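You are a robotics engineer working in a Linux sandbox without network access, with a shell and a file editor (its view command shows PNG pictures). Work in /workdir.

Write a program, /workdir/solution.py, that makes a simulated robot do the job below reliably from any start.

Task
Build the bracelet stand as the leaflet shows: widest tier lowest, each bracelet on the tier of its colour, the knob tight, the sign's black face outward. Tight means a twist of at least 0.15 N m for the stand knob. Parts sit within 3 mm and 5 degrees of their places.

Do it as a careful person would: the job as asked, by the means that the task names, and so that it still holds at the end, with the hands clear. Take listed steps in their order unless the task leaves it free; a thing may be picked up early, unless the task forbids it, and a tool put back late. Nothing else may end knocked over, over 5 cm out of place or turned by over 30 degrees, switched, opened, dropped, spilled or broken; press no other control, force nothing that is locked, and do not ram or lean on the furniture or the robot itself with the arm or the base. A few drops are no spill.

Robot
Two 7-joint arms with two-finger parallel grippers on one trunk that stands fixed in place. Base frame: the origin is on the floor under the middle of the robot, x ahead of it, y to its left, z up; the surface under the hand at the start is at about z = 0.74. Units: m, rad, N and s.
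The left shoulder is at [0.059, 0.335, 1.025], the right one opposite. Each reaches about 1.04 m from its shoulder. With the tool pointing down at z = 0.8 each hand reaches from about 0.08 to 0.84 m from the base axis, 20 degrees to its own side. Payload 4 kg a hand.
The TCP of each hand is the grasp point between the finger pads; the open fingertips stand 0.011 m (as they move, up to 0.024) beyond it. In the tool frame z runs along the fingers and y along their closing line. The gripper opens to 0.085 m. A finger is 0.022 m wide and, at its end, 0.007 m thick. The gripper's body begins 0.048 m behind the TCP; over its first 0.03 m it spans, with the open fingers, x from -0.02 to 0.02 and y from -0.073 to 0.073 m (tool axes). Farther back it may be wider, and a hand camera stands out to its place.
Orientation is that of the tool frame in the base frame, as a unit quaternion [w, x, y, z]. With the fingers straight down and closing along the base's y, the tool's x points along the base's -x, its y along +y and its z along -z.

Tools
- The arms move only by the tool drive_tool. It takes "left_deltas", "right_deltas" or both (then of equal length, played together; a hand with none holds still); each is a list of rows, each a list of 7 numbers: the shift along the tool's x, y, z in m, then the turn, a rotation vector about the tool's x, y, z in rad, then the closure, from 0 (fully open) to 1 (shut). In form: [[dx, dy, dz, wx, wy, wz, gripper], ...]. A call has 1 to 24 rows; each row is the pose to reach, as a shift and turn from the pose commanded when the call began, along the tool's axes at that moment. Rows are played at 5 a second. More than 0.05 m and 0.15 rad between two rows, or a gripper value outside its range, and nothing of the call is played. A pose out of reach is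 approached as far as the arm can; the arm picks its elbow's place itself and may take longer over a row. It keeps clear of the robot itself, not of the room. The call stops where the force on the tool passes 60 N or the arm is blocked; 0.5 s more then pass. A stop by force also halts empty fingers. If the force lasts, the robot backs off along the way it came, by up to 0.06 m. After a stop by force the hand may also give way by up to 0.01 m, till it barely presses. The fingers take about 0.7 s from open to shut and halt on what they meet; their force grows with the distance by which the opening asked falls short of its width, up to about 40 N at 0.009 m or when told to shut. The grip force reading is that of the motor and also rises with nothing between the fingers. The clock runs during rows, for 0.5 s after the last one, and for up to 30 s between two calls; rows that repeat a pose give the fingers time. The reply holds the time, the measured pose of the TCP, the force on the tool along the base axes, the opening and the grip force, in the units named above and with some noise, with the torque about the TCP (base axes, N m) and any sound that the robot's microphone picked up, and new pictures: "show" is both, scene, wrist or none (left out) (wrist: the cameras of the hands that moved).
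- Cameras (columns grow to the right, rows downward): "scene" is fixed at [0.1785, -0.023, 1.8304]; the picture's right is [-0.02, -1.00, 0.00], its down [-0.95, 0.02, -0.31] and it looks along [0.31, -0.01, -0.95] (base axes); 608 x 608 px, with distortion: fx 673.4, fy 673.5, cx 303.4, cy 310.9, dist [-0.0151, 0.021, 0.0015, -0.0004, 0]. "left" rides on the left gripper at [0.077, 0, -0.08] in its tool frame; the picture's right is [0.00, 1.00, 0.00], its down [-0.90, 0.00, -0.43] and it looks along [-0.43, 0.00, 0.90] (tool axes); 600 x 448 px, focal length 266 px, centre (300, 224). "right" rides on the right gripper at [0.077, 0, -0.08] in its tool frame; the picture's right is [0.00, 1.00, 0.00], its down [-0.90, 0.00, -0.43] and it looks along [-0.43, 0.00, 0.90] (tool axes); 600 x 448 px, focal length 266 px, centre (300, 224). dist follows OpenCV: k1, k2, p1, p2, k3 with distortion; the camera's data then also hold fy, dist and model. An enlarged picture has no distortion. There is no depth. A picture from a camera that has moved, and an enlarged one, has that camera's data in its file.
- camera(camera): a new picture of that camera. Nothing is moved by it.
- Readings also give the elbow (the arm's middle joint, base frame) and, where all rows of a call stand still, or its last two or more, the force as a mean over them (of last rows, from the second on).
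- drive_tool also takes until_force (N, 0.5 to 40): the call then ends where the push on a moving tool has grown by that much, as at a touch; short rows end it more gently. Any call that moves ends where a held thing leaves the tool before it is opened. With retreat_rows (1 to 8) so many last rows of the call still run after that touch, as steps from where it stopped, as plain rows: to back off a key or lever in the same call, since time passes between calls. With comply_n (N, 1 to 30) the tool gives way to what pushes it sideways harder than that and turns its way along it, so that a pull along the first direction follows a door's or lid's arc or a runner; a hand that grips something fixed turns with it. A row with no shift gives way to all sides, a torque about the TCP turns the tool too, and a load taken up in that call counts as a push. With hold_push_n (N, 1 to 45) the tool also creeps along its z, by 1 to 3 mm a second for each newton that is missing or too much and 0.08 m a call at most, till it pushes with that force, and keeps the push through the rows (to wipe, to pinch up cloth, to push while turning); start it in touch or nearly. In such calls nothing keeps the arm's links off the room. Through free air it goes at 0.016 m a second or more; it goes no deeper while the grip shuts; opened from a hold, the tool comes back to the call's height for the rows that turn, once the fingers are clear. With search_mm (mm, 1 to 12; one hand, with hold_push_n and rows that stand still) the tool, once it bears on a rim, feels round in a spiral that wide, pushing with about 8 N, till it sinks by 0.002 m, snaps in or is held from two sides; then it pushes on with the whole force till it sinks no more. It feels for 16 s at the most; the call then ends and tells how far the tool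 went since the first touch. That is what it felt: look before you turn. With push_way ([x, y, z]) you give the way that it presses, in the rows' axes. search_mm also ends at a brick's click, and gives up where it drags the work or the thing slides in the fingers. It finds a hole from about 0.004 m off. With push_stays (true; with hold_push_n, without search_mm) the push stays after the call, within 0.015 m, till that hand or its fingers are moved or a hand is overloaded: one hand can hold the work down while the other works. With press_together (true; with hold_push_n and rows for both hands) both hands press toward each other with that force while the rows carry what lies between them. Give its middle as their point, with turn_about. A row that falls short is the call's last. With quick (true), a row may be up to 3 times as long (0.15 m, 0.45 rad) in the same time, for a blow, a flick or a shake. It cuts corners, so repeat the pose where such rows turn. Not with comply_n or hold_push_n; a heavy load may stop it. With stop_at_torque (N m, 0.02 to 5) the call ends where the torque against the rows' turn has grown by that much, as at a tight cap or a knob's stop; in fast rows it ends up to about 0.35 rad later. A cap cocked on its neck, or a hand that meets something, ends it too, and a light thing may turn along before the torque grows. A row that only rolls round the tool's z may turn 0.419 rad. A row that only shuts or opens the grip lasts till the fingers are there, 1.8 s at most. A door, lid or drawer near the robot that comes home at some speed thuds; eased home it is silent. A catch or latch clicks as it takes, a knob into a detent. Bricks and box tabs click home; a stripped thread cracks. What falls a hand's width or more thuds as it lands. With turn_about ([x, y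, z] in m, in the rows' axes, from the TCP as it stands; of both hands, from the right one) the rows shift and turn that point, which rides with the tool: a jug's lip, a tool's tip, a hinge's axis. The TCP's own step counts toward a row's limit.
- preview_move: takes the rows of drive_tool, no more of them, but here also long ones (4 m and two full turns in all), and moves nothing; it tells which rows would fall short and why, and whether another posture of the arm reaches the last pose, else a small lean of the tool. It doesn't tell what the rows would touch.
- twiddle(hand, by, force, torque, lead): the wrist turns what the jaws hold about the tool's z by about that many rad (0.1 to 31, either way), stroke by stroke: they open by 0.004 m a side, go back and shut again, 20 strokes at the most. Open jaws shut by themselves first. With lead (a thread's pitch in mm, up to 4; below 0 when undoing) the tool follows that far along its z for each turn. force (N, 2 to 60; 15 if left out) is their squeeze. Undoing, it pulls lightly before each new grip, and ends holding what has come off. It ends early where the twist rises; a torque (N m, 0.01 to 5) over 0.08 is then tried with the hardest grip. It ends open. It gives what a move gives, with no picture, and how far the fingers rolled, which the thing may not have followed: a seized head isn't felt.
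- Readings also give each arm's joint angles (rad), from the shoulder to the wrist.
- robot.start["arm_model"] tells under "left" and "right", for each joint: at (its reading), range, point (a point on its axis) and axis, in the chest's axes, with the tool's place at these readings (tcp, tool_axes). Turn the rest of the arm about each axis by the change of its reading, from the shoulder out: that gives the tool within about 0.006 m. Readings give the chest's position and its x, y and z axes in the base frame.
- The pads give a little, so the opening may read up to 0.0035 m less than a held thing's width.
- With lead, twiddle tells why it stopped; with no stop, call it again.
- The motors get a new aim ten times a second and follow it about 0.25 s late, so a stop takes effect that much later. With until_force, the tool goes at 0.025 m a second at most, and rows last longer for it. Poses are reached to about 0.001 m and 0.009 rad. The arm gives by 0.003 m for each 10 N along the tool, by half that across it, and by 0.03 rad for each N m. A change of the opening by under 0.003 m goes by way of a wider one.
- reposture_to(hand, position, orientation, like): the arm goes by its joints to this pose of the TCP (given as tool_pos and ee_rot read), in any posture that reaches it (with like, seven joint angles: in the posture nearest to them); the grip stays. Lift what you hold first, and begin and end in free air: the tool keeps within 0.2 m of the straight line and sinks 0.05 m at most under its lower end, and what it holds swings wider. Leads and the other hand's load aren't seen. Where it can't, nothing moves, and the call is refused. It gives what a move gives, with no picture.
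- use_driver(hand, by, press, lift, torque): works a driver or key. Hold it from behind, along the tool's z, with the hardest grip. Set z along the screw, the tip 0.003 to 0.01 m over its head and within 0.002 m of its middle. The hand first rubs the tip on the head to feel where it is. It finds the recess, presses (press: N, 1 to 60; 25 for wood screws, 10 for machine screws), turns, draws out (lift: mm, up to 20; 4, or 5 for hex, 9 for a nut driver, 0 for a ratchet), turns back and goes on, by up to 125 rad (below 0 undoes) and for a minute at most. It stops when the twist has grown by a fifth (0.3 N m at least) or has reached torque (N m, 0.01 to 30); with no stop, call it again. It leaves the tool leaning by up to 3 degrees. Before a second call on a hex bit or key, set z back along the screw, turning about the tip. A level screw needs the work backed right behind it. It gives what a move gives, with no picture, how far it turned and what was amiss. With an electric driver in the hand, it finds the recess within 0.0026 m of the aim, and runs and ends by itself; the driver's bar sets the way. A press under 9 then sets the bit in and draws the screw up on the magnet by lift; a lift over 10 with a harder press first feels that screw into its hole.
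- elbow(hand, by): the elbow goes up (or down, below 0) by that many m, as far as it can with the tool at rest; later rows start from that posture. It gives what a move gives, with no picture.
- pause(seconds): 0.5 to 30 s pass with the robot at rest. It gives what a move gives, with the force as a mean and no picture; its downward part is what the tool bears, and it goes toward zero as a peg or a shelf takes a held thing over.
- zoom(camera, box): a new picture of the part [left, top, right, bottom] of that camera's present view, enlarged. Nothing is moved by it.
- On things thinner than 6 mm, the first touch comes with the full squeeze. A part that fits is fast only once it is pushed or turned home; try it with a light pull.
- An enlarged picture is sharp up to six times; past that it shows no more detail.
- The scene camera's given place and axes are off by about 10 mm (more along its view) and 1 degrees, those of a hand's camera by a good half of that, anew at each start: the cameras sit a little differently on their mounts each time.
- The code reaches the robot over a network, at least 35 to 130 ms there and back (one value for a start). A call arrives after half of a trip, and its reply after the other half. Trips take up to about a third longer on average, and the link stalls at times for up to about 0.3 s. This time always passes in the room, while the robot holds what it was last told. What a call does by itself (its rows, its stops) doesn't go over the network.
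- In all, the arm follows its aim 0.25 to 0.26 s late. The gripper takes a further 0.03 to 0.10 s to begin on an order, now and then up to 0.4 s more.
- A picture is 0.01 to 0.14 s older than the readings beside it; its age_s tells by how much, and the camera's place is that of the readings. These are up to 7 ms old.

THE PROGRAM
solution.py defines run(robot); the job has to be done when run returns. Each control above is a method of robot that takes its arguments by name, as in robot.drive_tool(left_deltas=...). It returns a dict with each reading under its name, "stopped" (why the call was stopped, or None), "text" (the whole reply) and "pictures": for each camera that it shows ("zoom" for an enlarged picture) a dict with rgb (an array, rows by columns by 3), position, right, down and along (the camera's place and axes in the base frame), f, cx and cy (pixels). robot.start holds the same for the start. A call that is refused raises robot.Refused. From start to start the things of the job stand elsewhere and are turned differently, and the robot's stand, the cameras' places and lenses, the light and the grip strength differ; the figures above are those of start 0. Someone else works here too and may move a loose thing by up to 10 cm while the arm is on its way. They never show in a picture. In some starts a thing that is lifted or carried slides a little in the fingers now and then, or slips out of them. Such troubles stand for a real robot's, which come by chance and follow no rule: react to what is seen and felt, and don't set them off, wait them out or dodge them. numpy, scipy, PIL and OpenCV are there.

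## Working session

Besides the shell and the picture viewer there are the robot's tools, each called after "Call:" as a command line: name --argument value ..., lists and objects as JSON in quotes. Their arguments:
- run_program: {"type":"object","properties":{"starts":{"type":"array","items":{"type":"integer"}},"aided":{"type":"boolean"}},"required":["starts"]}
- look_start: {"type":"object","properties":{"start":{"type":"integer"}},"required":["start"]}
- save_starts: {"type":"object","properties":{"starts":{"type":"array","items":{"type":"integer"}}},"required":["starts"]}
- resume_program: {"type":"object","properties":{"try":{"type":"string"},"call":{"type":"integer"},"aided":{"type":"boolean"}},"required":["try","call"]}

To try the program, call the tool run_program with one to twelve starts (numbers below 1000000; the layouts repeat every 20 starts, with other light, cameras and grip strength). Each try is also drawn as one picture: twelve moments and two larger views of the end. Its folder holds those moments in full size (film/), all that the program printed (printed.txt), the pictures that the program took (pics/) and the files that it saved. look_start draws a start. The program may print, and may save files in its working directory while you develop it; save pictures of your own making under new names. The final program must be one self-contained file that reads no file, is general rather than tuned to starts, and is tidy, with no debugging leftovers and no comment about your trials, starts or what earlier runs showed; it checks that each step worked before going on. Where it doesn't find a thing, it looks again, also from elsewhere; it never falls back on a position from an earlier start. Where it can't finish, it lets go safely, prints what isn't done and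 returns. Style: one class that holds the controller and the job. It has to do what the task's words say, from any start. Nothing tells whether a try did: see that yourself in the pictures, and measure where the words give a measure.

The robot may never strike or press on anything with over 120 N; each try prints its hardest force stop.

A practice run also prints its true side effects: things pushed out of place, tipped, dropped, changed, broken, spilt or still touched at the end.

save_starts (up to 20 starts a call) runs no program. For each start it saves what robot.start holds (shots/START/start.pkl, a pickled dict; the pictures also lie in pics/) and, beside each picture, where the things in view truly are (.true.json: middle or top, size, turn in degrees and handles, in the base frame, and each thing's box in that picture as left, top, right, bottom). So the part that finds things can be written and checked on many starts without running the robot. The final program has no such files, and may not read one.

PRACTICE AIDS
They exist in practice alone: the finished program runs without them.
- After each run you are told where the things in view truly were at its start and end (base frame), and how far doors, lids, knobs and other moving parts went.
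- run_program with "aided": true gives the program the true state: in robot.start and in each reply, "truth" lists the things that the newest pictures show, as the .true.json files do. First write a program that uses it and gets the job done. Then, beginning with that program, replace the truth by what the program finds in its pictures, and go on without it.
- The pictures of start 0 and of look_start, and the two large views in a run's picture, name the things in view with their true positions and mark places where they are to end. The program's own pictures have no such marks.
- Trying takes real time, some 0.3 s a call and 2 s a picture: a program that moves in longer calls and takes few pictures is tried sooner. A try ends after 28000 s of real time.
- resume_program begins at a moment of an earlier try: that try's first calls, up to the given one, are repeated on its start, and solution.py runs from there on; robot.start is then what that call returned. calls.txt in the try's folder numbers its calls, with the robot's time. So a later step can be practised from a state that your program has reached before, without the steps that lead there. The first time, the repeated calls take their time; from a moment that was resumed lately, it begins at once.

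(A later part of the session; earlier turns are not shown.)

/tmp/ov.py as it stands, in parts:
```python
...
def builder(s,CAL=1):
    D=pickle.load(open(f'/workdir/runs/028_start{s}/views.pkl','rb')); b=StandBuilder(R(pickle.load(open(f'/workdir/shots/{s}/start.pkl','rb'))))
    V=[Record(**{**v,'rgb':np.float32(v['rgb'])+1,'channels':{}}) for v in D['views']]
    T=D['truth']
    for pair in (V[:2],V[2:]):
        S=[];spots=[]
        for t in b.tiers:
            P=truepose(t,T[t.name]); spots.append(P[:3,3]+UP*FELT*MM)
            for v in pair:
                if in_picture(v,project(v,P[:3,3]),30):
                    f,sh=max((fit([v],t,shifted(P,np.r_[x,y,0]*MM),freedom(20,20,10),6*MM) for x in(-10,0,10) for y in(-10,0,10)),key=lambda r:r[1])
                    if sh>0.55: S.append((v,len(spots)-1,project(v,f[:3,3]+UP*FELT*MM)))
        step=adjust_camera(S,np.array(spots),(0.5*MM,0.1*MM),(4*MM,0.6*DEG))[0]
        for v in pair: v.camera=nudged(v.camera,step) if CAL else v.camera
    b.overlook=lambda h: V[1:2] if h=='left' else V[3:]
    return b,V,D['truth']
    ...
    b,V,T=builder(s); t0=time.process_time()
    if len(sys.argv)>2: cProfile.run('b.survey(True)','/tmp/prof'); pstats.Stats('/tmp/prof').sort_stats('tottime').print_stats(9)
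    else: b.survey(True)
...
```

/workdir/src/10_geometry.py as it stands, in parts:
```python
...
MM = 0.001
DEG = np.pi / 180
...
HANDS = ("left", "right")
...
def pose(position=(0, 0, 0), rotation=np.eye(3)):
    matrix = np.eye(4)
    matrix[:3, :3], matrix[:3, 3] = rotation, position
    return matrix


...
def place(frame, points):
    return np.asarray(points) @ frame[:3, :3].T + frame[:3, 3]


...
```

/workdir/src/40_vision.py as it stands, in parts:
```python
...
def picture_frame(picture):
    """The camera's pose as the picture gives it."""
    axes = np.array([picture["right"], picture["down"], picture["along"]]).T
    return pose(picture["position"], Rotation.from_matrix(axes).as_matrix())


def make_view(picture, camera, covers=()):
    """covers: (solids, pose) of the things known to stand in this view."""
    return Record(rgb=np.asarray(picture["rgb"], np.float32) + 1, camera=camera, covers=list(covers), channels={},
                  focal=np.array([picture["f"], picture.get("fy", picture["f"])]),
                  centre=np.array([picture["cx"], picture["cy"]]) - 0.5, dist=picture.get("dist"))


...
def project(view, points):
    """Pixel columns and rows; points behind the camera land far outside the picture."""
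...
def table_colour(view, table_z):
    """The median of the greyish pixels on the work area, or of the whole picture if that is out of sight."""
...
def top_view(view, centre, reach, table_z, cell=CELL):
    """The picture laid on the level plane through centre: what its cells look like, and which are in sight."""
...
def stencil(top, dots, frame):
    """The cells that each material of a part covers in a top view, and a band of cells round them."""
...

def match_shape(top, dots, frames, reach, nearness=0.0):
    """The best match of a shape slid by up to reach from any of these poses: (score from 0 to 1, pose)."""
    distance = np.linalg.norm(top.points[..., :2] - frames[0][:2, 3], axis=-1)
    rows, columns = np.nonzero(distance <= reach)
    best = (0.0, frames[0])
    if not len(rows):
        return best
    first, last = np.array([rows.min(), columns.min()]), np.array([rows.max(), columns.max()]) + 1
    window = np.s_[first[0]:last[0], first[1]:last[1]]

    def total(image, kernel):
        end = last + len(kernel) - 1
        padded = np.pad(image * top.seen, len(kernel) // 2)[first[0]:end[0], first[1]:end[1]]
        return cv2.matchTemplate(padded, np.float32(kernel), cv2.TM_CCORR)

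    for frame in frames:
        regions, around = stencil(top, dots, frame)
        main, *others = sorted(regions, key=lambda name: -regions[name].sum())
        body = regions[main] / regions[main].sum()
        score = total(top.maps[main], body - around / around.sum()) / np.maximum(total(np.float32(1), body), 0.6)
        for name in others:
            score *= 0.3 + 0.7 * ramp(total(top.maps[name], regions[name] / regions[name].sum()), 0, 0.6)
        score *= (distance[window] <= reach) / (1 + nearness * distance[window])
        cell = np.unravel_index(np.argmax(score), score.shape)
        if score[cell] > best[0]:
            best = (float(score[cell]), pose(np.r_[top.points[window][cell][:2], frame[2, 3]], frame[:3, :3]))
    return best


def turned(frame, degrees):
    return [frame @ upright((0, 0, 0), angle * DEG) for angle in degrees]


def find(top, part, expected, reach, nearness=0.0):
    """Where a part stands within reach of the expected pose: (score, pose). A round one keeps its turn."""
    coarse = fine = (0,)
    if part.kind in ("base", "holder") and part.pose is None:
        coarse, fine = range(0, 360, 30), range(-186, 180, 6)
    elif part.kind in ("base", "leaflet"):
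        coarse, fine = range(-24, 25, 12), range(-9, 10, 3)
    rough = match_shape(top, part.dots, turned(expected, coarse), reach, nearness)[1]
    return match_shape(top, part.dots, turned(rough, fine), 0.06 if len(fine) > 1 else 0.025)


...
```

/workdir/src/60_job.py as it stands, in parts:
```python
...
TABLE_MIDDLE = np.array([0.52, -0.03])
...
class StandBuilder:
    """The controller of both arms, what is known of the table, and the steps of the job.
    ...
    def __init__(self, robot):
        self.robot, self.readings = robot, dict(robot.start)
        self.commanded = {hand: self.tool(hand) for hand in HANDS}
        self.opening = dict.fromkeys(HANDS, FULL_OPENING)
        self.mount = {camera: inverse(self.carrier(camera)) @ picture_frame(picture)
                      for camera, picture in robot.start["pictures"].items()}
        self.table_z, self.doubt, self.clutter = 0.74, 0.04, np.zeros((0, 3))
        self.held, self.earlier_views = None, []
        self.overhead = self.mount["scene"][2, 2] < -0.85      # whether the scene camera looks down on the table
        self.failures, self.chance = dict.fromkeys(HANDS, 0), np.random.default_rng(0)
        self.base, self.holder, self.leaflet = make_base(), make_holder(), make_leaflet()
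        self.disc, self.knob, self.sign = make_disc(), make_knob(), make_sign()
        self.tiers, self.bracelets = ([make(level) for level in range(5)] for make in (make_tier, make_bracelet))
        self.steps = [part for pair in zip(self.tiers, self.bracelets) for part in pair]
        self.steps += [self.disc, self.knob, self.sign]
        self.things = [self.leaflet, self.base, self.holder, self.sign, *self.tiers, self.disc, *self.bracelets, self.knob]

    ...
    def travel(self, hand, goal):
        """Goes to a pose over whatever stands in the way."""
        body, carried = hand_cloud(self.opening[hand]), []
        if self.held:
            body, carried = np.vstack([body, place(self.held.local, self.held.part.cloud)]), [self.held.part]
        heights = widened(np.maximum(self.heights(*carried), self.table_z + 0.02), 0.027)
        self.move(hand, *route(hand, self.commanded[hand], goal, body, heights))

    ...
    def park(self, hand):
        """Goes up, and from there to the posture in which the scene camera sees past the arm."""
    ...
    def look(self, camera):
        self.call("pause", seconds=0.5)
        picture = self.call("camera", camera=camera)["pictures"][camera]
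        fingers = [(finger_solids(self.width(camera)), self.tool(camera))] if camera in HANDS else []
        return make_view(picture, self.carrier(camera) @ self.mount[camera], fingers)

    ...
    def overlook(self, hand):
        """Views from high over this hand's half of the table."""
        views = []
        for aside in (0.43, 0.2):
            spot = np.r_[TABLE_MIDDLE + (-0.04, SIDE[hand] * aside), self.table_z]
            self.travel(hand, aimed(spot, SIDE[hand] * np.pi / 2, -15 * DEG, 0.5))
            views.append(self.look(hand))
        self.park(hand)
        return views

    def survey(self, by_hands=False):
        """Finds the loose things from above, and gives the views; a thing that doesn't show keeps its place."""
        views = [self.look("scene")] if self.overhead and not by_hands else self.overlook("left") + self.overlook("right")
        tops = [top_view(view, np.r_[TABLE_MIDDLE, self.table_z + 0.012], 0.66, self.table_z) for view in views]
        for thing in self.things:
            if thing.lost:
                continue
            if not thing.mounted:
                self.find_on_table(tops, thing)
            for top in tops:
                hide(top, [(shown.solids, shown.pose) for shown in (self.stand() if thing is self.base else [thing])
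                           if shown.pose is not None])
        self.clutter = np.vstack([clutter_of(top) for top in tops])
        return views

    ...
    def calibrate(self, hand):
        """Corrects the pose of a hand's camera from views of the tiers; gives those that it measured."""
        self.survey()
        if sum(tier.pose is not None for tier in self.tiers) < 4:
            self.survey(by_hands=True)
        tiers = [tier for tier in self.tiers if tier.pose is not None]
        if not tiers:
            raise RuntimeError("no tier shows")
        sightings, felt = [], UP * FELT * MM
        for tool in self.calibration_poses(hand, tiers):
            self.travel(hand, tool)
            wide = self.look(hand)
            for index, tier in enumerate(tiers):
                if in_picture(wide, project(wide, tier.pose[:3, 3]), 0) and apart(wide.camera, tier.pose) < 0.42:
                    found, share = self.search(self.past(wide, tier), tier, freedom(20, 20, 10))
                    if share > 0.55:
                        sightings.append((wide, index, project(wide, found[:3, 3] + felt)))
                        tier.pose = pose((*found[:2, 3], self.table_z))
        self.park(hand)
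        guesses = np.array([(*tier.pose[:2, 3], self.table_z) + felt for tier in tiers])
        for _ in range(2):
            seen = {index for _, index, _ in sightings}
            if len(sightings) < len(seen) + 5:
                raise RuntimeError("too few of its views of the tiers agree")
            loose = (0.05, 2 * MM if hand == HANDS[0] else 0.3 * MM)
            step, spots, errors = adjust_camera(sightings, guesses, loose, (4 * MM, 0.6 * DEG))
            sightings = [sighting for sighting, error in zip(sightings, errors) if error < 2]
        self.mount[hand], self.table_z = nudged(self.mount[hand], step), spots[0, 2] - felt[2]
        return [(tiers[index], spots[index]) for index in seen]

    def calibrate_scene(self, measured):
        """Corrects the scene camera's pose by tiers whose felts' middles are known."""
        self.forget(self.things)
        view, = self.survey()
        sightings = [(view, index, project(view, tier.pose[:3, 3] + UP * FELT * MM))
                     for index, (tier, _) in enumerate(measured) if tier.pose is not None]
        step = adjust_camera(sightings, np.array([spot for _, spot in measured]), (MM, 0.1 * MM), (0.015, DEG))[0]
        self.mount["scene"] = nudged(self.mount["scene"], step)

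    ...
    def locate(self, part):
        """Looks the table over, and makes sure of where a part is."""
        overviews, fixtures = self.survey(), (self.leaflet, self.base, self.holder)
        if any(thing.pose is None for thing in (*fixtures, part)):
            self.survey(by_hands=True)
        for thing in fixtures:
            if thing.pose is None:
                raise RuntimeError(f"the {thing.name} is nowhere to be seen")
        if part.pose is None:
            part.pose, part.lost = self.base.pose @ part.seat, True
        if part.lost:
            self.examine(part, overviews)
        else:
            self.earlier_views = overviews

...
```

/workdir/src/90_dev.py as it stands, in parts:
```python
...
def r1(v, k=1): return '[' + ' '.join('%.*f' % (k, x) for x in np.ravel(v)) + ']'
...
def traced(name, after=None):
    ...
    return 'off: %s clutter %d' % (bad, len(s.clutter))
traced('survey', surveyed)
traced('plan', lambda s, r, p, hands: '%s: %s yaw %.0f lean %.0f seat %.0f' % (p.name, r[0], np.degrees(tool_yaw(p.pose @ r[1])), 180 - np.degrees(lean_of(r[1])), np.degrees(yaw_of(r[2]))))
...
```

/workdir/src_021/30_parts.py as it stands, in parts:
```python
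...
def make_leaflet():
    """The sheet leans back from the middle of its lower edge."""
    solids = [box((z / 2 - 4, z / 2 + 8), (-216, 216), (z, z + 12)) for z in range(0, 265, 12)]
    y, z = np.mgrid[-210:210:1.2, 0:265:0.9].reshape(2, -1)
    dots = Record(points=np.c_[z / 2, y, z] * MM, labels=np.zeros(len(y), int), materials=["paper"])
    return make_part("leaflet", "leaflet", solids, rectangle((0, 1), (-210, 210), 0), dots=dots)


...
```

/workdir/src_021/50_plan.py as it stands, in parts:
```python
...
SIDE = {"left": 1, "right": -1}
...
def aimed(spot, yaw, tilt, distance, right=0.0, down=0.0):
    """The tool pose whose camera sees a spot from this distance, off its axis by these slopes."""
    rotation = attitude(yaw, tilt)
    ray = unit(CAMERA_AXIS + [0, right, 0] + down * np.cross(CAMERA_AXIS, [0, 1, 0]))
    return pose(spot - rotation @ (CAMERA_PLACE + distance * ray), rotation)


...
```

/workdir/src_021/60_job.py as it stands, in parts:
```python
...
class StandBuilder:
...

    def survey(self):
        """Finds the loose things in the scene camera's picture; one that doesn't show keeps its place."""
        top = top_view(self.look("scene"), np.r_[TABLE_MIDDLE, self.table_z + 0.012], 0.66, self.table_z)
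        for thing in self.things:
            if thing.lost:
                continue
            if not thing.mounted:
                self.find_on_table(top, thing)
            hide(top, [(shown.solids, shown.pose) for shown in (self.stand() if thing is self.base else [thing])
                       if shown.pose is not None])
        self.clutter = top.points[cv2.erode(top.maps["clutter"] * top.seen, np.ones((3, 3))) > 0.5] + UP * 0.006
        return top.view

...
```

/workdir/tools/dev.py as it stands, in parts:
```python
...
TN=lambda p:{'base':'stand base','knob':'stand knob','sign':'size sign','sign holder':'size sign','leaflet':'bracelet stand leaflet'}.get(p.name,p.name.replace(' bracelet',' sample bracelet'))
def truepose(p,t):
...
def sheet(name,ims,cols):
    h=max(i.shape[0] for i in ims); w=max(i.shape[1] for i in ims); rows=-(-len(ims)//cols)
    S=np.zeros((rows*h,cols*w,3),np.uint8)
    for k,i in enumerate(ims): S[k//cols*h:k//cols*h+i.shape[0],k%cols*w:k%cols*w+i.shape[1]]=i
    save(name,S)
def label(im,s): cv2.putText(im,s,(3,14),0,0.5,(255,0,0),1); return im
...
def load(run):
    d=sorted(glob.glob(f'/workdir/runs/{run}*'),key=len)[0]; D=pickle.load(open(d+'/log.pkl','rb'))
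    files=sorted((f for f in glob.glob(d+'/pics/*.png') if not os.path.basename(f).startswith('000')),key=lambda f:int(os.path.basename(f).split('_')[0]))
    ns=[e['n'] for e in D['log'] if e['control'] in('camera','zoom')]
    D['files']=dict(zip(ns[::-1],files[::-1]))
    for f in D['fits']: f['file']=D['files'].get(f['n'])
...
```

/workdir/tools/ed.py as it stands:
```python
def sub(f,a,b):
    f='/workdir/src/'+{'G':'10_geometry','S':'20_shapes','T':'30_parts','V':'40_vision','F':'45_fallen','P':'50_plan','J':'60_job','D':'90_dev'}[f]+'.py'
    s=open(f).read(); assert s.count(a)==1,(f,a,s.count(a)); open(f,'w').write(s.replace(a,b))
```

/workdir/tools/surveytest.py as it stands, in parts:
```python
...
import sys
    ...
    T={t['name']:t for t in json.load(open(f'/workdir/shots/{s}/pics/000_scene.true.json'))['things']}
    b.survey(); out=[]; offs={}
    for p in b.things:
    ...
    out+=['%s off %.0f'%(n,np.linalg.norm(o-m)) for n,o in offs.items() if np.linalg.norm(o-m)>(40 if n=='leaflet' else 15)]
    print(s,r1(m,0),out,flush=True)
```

View /tmp/s.png

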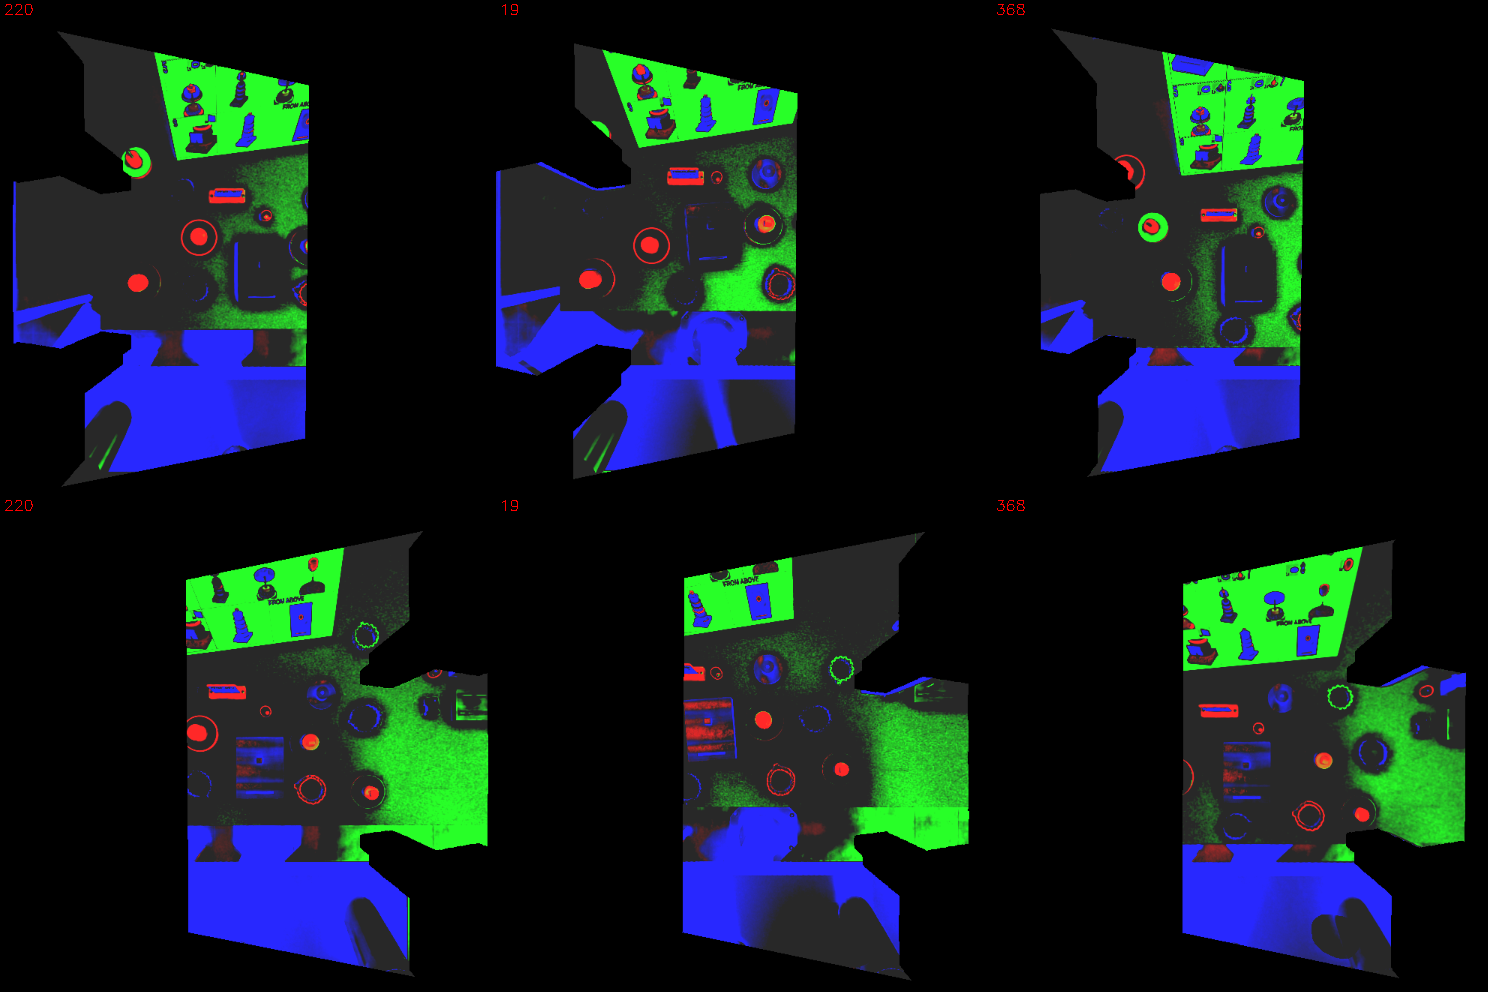

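```bash
cd /workdir && python3 - <<'E'
exec(open('/workdir/tools/ed.py').read())
sub('J','''        """Views from high over this hand's half of the table."""
        views = []
        for aside in (0.43, 0.2):
            spot = np.r_[TABLE_MIDDLE + (-0.04, SIDE[hand] * aside), self.table_z]
            self.travel(hand, aimed(spot, SIDE[hand] * np.pi / 2, -15 * DEG, 0.5))
            views.append(self.look(hand))
        self.park(hand)
        return views
''','''        """A view from high over this hand's half of the table, each time from a slightly different place."""
        spot = TABLE_MIDDLE + (-0.03, 0.32 * SIDE[hand] - 0.02) + self.chance.uniform(-0.02, 0.02, 2)
        self.travel(hand, aimed(np.r_[spot, self.table_z], SIDE[hand] * np.pi / 2, -15 * DEG, 0.56))
        view = self.look(hand)
        self.park(hand)
        return view
''')
sub('J','''else self.overlook("left") + self.overlook("right")''','''else [self.overlook(hand) for hand in HANDS]''')
sub('J','''[self.leaflet, self.base, self.holder, self.sign, *self.tiers, self.disc, *self.bracelets, self.knob]''','''[self.leaflet, self.base, *self.tiers, self.holder, self.sign, self.disc, *self.bracelets, self.knob]''')
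sub('V','''def match_shape(top, dots, frames, reach, nearness=0.0):
    """The best match of a shape slid''','''def match_shape(top, part, frames, reach, nearness=0.0):
    """The best match of a part slid''')
sub('V','''        regions, around = stencil(top, dots, frame)''','''        regions, around = stencil(top, part.dots, frame)''')
sub('V','''        score = total(top.maps[main], body - around / around.sum()) / np.maximum(total(np.float32(1), body), 0.6)
''','''        in_sight = np.maximum(total(np.float32(1), body), 0.2 if part.kind == "leaflet" else 0.6)
        score = total(top.maps[main], body - around / around.sum()) / in_sight
''')
sub('V','match_shape(top, part.dots, turned(expected','match_shape(top, part, turned(expected')
sub('V','match_shape(top, part.dots, turned(rough','match_shape(top, part, turned(rough')
E
sed -i "s/V\[1:2\] if h=='left' else V\[3:\]/V[1] if h=='left' else V[3]/" /tmp/ov.py
python3 - <<'E'
s=open('/workdir/tools/surveytest.py').read()
s=s.replace("b.survey(); out=[]","\n    if not b.overhead: continue\n    b.survey(); out=[]").replace("    \n","")
s=s.replace("print(s,r1(m,0),out,flush=True)","print(s,r1(m,0),[o for o in out if 'hidden' not in o],flush=True) if [o for o in out if 'hidden' not in o] else None")
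s+="import resource; print('MB',resource.getrusage(0).ru_maxrss//1024,'cpu',time.process_time())\n"
open('/workdir/tools/surveytest.py','w').write(s)
E
(python3 /tmp/ov.py [220,311,318,327,354,356] & python3 /tmp/ov.py [368,374,6,19,12]; wait) 2>&1 | cut -c1-200
(python3 tools/surveytest.py "range(300,350)" > /tmp/a.txt & python3 tools/surveytest.py "range(350,400)" > /tmp/b.txt; wait; cat /tmp/a.txt /tmp/b.txt) 2>&1 | cut -c1-200
```

```text
220 [0 0] [[], []] clutter 20848 cpu 17.0 8.1 MB 316
368 [-0 -1] [[], []] clutter 15863 cpu 17.6 8.0 MB 313
311 [0 -0] [[], []] clutter 11620 cpu 17.1 7.6 MB 329
374 [0 1] [[], []] clutter 19819 cpu 17.4 6.8 MB 338
6 [-1 -0] [[], []] clutter 12622 cpu 17.3 8.0 MB 338
318 [0 -0] [[], []] clutter 13921 cpu 16.3 7.9 MB 329
19 [0 0] [['white tier none'], ['white tier none']] clutter 23846 cpu 15.4 7.7 MB 338
327 [-0 -0] [[], []] clutter 10202 cpu 15.7 6.1 MB 331
12 [0 1] [['pink tier none'], ['pink tier none']] clutter 10838 cpu 16.1 7.0 MB 338
354 [-0 1] [[], []] clutter 25676 cpu 17.1 7.4 MB 333
356 [0 0] [['purple tier none'], ['purple tier none']] clutter 10063 cpu 18.0 8.1 MB 333
Still running in the background as job /tmp/bash_jobs.1000/2133b8f48d70 (pid 3054).
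```

```bash
cat /tmp/a.txt /tmp/b.txt | cut -c1-200
```

```text
300 [-5 22] ['leaflet ghost', 'purple tier none', 'yellow tier none', 'pink tier none', 'purple bracelet none', 'teal bracelet none', 'pink bracelet none', 'base off 23', 'knob off 150']
301 [-19 -14] ['leaflet none']
303 [-7 5] ['leaflet ghost', 'purple tier none', 'yellow tier none', 'white tier none', 'purple bracelet none']
304 [14 -20] ['white tier none', 'base off 45']
305 [4 3] ['white tier none', 'pink bracelet none', 'white bracelet none', 'leaflet off 161', 'base off 25']
306 [9 -9] ['leaflet ghost', 'white tier none', 'white bracelet none']
307 [-5 -16] ['white bracelet none', 'leaflet off 388']
308 [-14 7] ['leaflet ghost', 'purple bracelet none', 'pink bracelet none']
309 [12 5] ['leaflet ghost', 'white tier none']
310 [5 16] ['leaflet ghost', 'purple tier none', 'pink bracelet none']
312 [-7 -8] ['white tier none']
313 [-15 12] ['leaflet ghost', 'white bracelet none']
314 [10 -13] ['leaflet none', 'purple tier none', 'pink bracelet none', 'white bracelet none']
315 [-2 8] ['white bracelet none']
316 [-18 37] ['leaflet none', 'white tier none']
317 [2 8] ['leaflet ghost', 'yellow tier none', 'sign holder none', 'sign none', 'purple bracelet none']
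319 [2 -3] ['leaflet ghost', 'purple tier none', 'pink tier none', 'purple bracelet none', 'yellow bracelet none']
320 [-27 -12] ['white tier none', 'purple bracelet none', 'pink bracelet none', 'base off 24']
321 [6 9] ['pink bracelet none', 'white bracelet none', 'leaflet off 47']
323 [12 12] ['white bracelet none', 'top disc off 659']
324 [-1 5] ['leaflet ghost']
325 [9 3] ['leaflet ghost', 'white tier none', 'purple bracelet none']
326 [-10 9] ['white bracelet none']
328 [-10 -7] ['yellow tier none']
329 [-3 27] ['leaflet ghost', 'white tier none']
330 [-3 3] ['white tier none', 'pink bracelet none']
331 [-11 -21] ['leaflet none', 'white tier none']
333 [0 -2] ['leaflet ghost', 'white bracelet none']
334 [9 -2] ['leaflet ghost', 'pink bracelet none', 'white bracelet none']
335 [-12 1] ['leaflet ghost', 'purple bracelet none', 'pink bracelet none', 'white bracelet none']
336 [-8 4] ['white bracelet none']
337 [-11 -1] ['leaflet ghost', 'pink tier none']
338 [16 13] ['white tier none', 'white bracelet none']
339 [-13 -13] ['leaflet ghost', 'yellow tier none', 'purple bracelet none', 'pink bracelet none', 'knob off 252']
340 [-8 -10] ['white tier none', 'purple bracelet none', 'pink bracelet none']
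341 [-6 -9] ['purple bracelet none']
342 [-9 7] ['leaflet none']
343 [17 3] ['leaflet ghost', 'purple tier none', 'purple bracelet none']
344 [5 -14] ['leaflet ghost']
345 [-11 5] ['leaflet ghost', 'white tier none', 'purple bracelet none', 'white bracelet none']
346 [8 -3] ['leaflet ghost', 'white tier none', 'white bracelet none']
347 [8 -22] ['white tier none', 'top disc none']
348 [9 -1] ['pink bracelet none', 'white bracelet none']
349 [-11 16] ['leaflet none', 'white tier none']
MB 246 cpu 374.307535182
350 [14 28] ['leaflet ghost', 'white tier none', 'white bracelet none']
351 [4 -4] ['white tier none']
352 [-3 -9] ['pink tier none', 'white tier none', 'purple bracelet none', 'leaflet off 84']
353 [3 -11] ['white bracelet none']
355 [18 -1] ['leaflet ghost', 'top disc none']
357 [-3 6] ['sign holder none', 'sign none']
358 [10 -7] ['leaflet ghost']
359 [-8 7] ['leaflet ghost', 'yellow tier none', 'pink tier none', 'pink bracelet none', 'knob off 242']
360 [0 12] ['leaflet ghost', 'purple bracelet none']
363 [15 -13] ['leaflet ghost', 'purple tier none']
365 [-8 -20] ['leaflet ghost', 'white tier none']
366 [13 -9] ['leaflet off 42']
367 [14 15] ['leaflet ghost', 'white tier none']
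369 [3 -3] ['leaflet ghost']
370 [-5 -14] ['leaflet ghost', 'purple bracelet none', 'pink bracelet none', 'white bracelet none']
371 [-6 -15] ['leaflet ghost', 'white tier none']
372 [-4 13] ['leaflet off 61']
373 [-2 3] ['white bracelet none']
375 [-8 1] ['white tier none']
376 [-18 -17] ['purple bracelet none', 'top disc off 687']
377 [-22 -6] ['leaflet ghost', 'pink bracelet none', 'white bracelet none', 'knob none']
378 [13 -19] ['white tier none', 'white bracelet none']
379 [0 -22] ['leaflet ghost', 'purple tier none', 'pink bracelet none', 'white bracelet none', 'purple bracelet off 621']
380 [-12 -12] ['leaflet ghost', 'purple bracelet none', 'white bracelet none']
382 [-12 -4] ['leaflet off 68']
383 [-1 -33] ['pink tier none', 'white tier none']
384 [5 -13] ['white tier none', 'white bracelet none']
385 [-0 9] ['leaflet ghost', 'white tier none', 'purple bracelet none', 'pink bracelet none']
387 [1 -2] ['white tier none']
388 [3 7] ['leaflet ghost', 'pink bracelet none', 'white bracelet none']
389 [3 13] ['white tier none', 'white bracelet none']
390 [6 3] ['leaflet ghost', 'pink bracelet none', 'white bracelet none']
391 [-10 5] ['white tier none', 'white bracelet none', 'leaflet off 377']
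392 [4 -7] ['pink tier none', 'white tier none']
393 [19 15] ['teal tier none', 'white tier none', 'top disc none', 'pink bracelet none', 'white bracelet none']
394 [6 21] ['leaflet ghost']
395 [-10 -2] ['leaflet ghost']
396 [-2 6] ['leaflet off 286']
397 [-4 -8] ['leaflet ghost']
398 [20 6] ['leaflet ghost', 'white tier none']
399 [-2 -9] ['leaflet ghost', 'pink tier none', 'pink bracelet none']
MB 245 cpu 365.831978096
```

```bash
cd /workdir && cat > tools/parkedtest.py <<'E'
exec(open('/workdir/tools/dev.py').read())
import sys
class R:
    class Refused(Exception): pass
    def __init__(s,S,p): s.start=S; s.p=p
    def pause(s,**k): return {}
    def camera(s,camera): return {'pictures':{'scene':s.p}}
S=pickle.load(open('/workdir/shots/0/start.pkl','rb')); seen={}
for d in sorted(glob.glob('/workdir/runs/*_start*')):
    if os.path.exists(d+'/pics/008_scene.png') and os.path.exists(d+'/log.pkl'): seen[d.split('start')[-1]]=d
for s,d in list(seen.items())[int(sys.argv[1])::2]:
    p=json.load(open(d+'/pics/008_scene.json')); p['rgb']=cv2.imread(d+'/pics/008_scene.png')[...,::-1]
    L=pickle.load(open(d+'/log.pkl','rb'))['log']; e=[e for e in L if e['control']=='camera']
    if not e or not e[0]['reply'].get('truth'): continue
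    t=e[0]['reply']['truth']; T={x['name']:x for x in (t if isinstance(t,list) else t['things'])}
    b=StandBuilder(R({**S,'pictures':{**S['pictures'],'scene':p}},p))
    if not b.overhead: continue
    b.survey(); out=[]; offs={}
    for q in b.things:
        t=T.get(TN(q))
        if q.pose is None: out.append(q.name+(' none' if t else ' none(hidden)'))
        elif t is None: out.append(q.name+' ghost')
        else: offs[q.name]=(q.pose-truepose(q,t))[:2,3]*1e3
    m=np.median(list(offs.values()),0)
    out+=['%s off %.0f'%(n,np.linalg.norm(o-m)) for n,o in offs.items() if np.linalg.norm(o-m)>(30 if n=='leaflet' else 13)]
    print(s,out or '',end='; ',flush=True)
E
(python3 tools/parkedtest.py 0 > /tmp/a.txt 2>&1 & python3 tools/parkedtest.py 1 > /tmp/b.txt 2>&1; wait; cat /tmp/a.txt /tmp/b.txt)
```

```text
2 ['leaflet ghost']; 11 ['leaflet ghost']; 13 ['leaflet ghost']; 19 ['leaflet ghost']; 5 ['leaflet ghost']; 7 ['leaflet ghost']; 9 ['leaflet ghost']; 17 ['leaflet ghost']; 101 ['leaflet ghost']; 104 ['leaflet ghost', 'purple tier off 17', 'pink tier off 15', 'white tier off 14', 'purple bracelet off 14', 'pink bracelet off 14']; 107 ['leaflet ghost']; 114 ['leaflet ghost']; 117 ['leaflet ghost']; 118 ['leaflet ghost']; 200 ['leaflet ghost']; 202 ['leaflet ghost']; 205 ['leaflet ghost']; 208 ['leaflet ghost']; 210 ['leaflet ghost']; 213 ['leaflet ghost']; 222 ['leaflet ghost']; 228 ['leaflet ghost']; 230 ['leaflet ghost']; 234 ['leaflet ghost']; 10 ['leaflet ghost']; 12 ['leaflet ghost']; 18 ['leaflet ghost']; 4 ['leaflet ghost', 'white bracelet off 13']; 6 ['leaflet ghost']; 8 ['leaflet ghost']; 15 ['leaflet ghost']; 100 ['leaflet ghost']; 103 ['leaflet ghost']; 106 ['leaflet ghost']; 110 ['leaflet ghost']; 116 ['leaflet ghost']; 105 ['leaflet ghost']; 119 ['leaflet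 ghost']; 201 ['leaflet ghost']; 203 ['leaflet ghost']; 207 ['leaflet ghost']; 209 ['leaflet ghost']; 211 ['leaflet none(hidden)']; 214 ['leaflet ghost']; 221 ['leaflet ghost']; 225 ['leaflet ghost']; 229 ['leaflet ghost']; 233 ['leaflet ghost']; 
```

```bash
cd /workdir && python3 - <<'E'
exec(open('/workdir/tools/ed.py').read())
sub('J','''    def survey(self, by_hands=False):
        """Finds the loose things from above, and gives the views; a thing that doesn't show keeps its place."""
        views = [self.look("scene")] if self.overhead and not by_hands else [self.overlook(hand) for hand in HANDS]
''','''    def survey(self):
        """Looks the table over from above, and with the hands' cameras again if something is missing."""
        views = self.scan([self.look("scene")] if self.overhead else [self.overlook(hand) for hand in HANDS])
        if any(thing.pose is None for thing in self.things):
            self.scan([self.overlook(hand) for hand in HANDS])
        return views

    def scan(self, views):
        """Finds the loose things in these views; one that doesn't show keeps its place."""
''')
sub('J','''        if sum(tier.pose is not None for tier in self.tiers) < 4:
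            self.survey(by_hands=True)
''','')
sub('J','''        view, = self.survey()
''','''        view = self.look("scene")
        self.scan([view])
''')
sub('J','''        overviews, fixtures = self.survey(), (self.leaflet, self.base, self.holder)
        if any(thing.pose is None for thing in (*fixtures, part)):
            self.survey(by_hands=True)
        for thing in fixtures:
''','''        overviews = self.survey()
        for thing in (self.leaflet, self.base, self.holder):
''')
sub('D',"traced('survey', surveyed)","traced('scan', surveyed)")
E
sed -i 's/b.survey(); out/b.scan([b.look("scene")]); out/' tools/parkedtest.py tools/surveytest.py; sed -i 's/b.survey(True)/b.scan([V[1],V[3]])/g' /tmp/ov.py
cat > /tmp/lf.py <<'E'
exec(open('/workdir/tools/dev.py').read())
ims=[]
for d,f in [(glob.glob('/workdir/runs/019_start211')[0],'008')]+[(f'/workdir/shots/{s}','000') for s in (301,314,316,331,342,349,307)]:
    p=json.load(open(d+f'/pics/{f}_scene.json')); p['rgb']=cv2.imread(d+f'/pics/{f}_scene.png')[...,::-1]
    v=make_view(p,picture_frame(p)); top=top_view(v,np.r_[TABLE_MIDDLE,0.752],0.66,0.74); L=make_leaflet()
    sc,fr=find(top,L,pose((0.72,0,0.74)),0.3,0.5); tc=table_colour(v,0.74)
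    im=p['rgb'].copy()
    cv2.polylines(im,[np.int32(project(v,place(fr,np.array([[0,-210,0],[0,210,0],[132,210,265],[132,-210,265]])*MM)))],True,(255,0,0),2)
    ims.append(label(cv2.resize(im,None,fx=0.6,fy=0.6),'%s %.2f %s'%(d[-3:],sc,r1(tc,0))))
sheet('/tmp/s.png',ims,4)
E
python3 /tmp/lf.py
```

```text
Traceback (most recent call last):
  File "/tmp/lf.py", line 3, in <module>
    for d,f in [(glob.glob('/workdir/runs/019_start211')[0],'008')]+[(f'/workdir/shots/{s}','000') for s in (301,314,316,331,342,349,307)]:
                 ~~~~~~~~~~~~~~~~~~~~~~~~~~~~~~~~~~~~~~~^^^
IndexError: list index out of range
```

View /tmp/s.png

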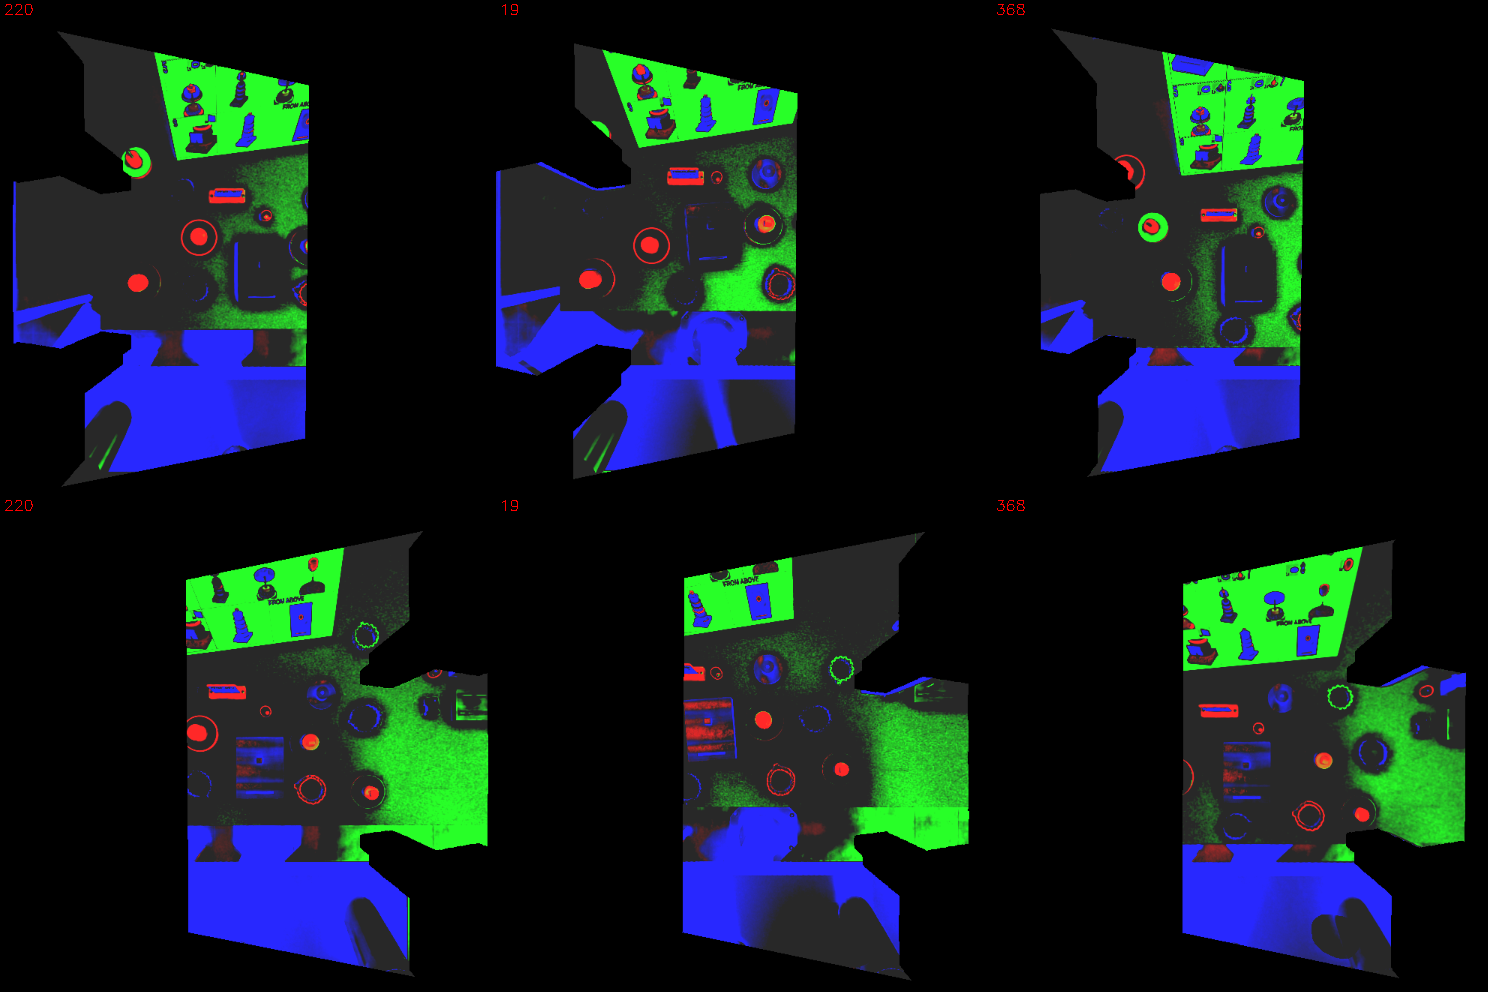

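```bash
cd /workdir && ls && wc -l src/*.py && cat tools/build.sh
```

```text
exp
pics
runs
shots
solution.py
src
src_018
src_019
src_020
src_021
src_before_peck
start0
tools
   114 src/10_geometry.py
    98 src/20_shapes.py
   148 src/30_parts.py
   346 src/40_vision.py
   115 src/45_fallen.py
   269 src/50_plan.py
   749 src/60_job.py
   128 src/90_dev.py
  1967 total
#!/bin/bash
# build.sh [dev]
cd /workdir
python3 - "$1" "$2" <<'P'
import sys,glob
files=sorted(glob.glob('src/[1-7]*.py'))
text='\n\n\n'.join(open(f).read().strip('\n') for f in files)+'\n'
if sys.argv[1]=='dev': text+=open('src/90_dev.py').read()
if sys.argv[2]: text+=open(sys.argv[2]).read()
compile(text,'solution.py','exec'); open('solution.py','w').write(text); print(len(text.split('\n')),'lines')
P
```

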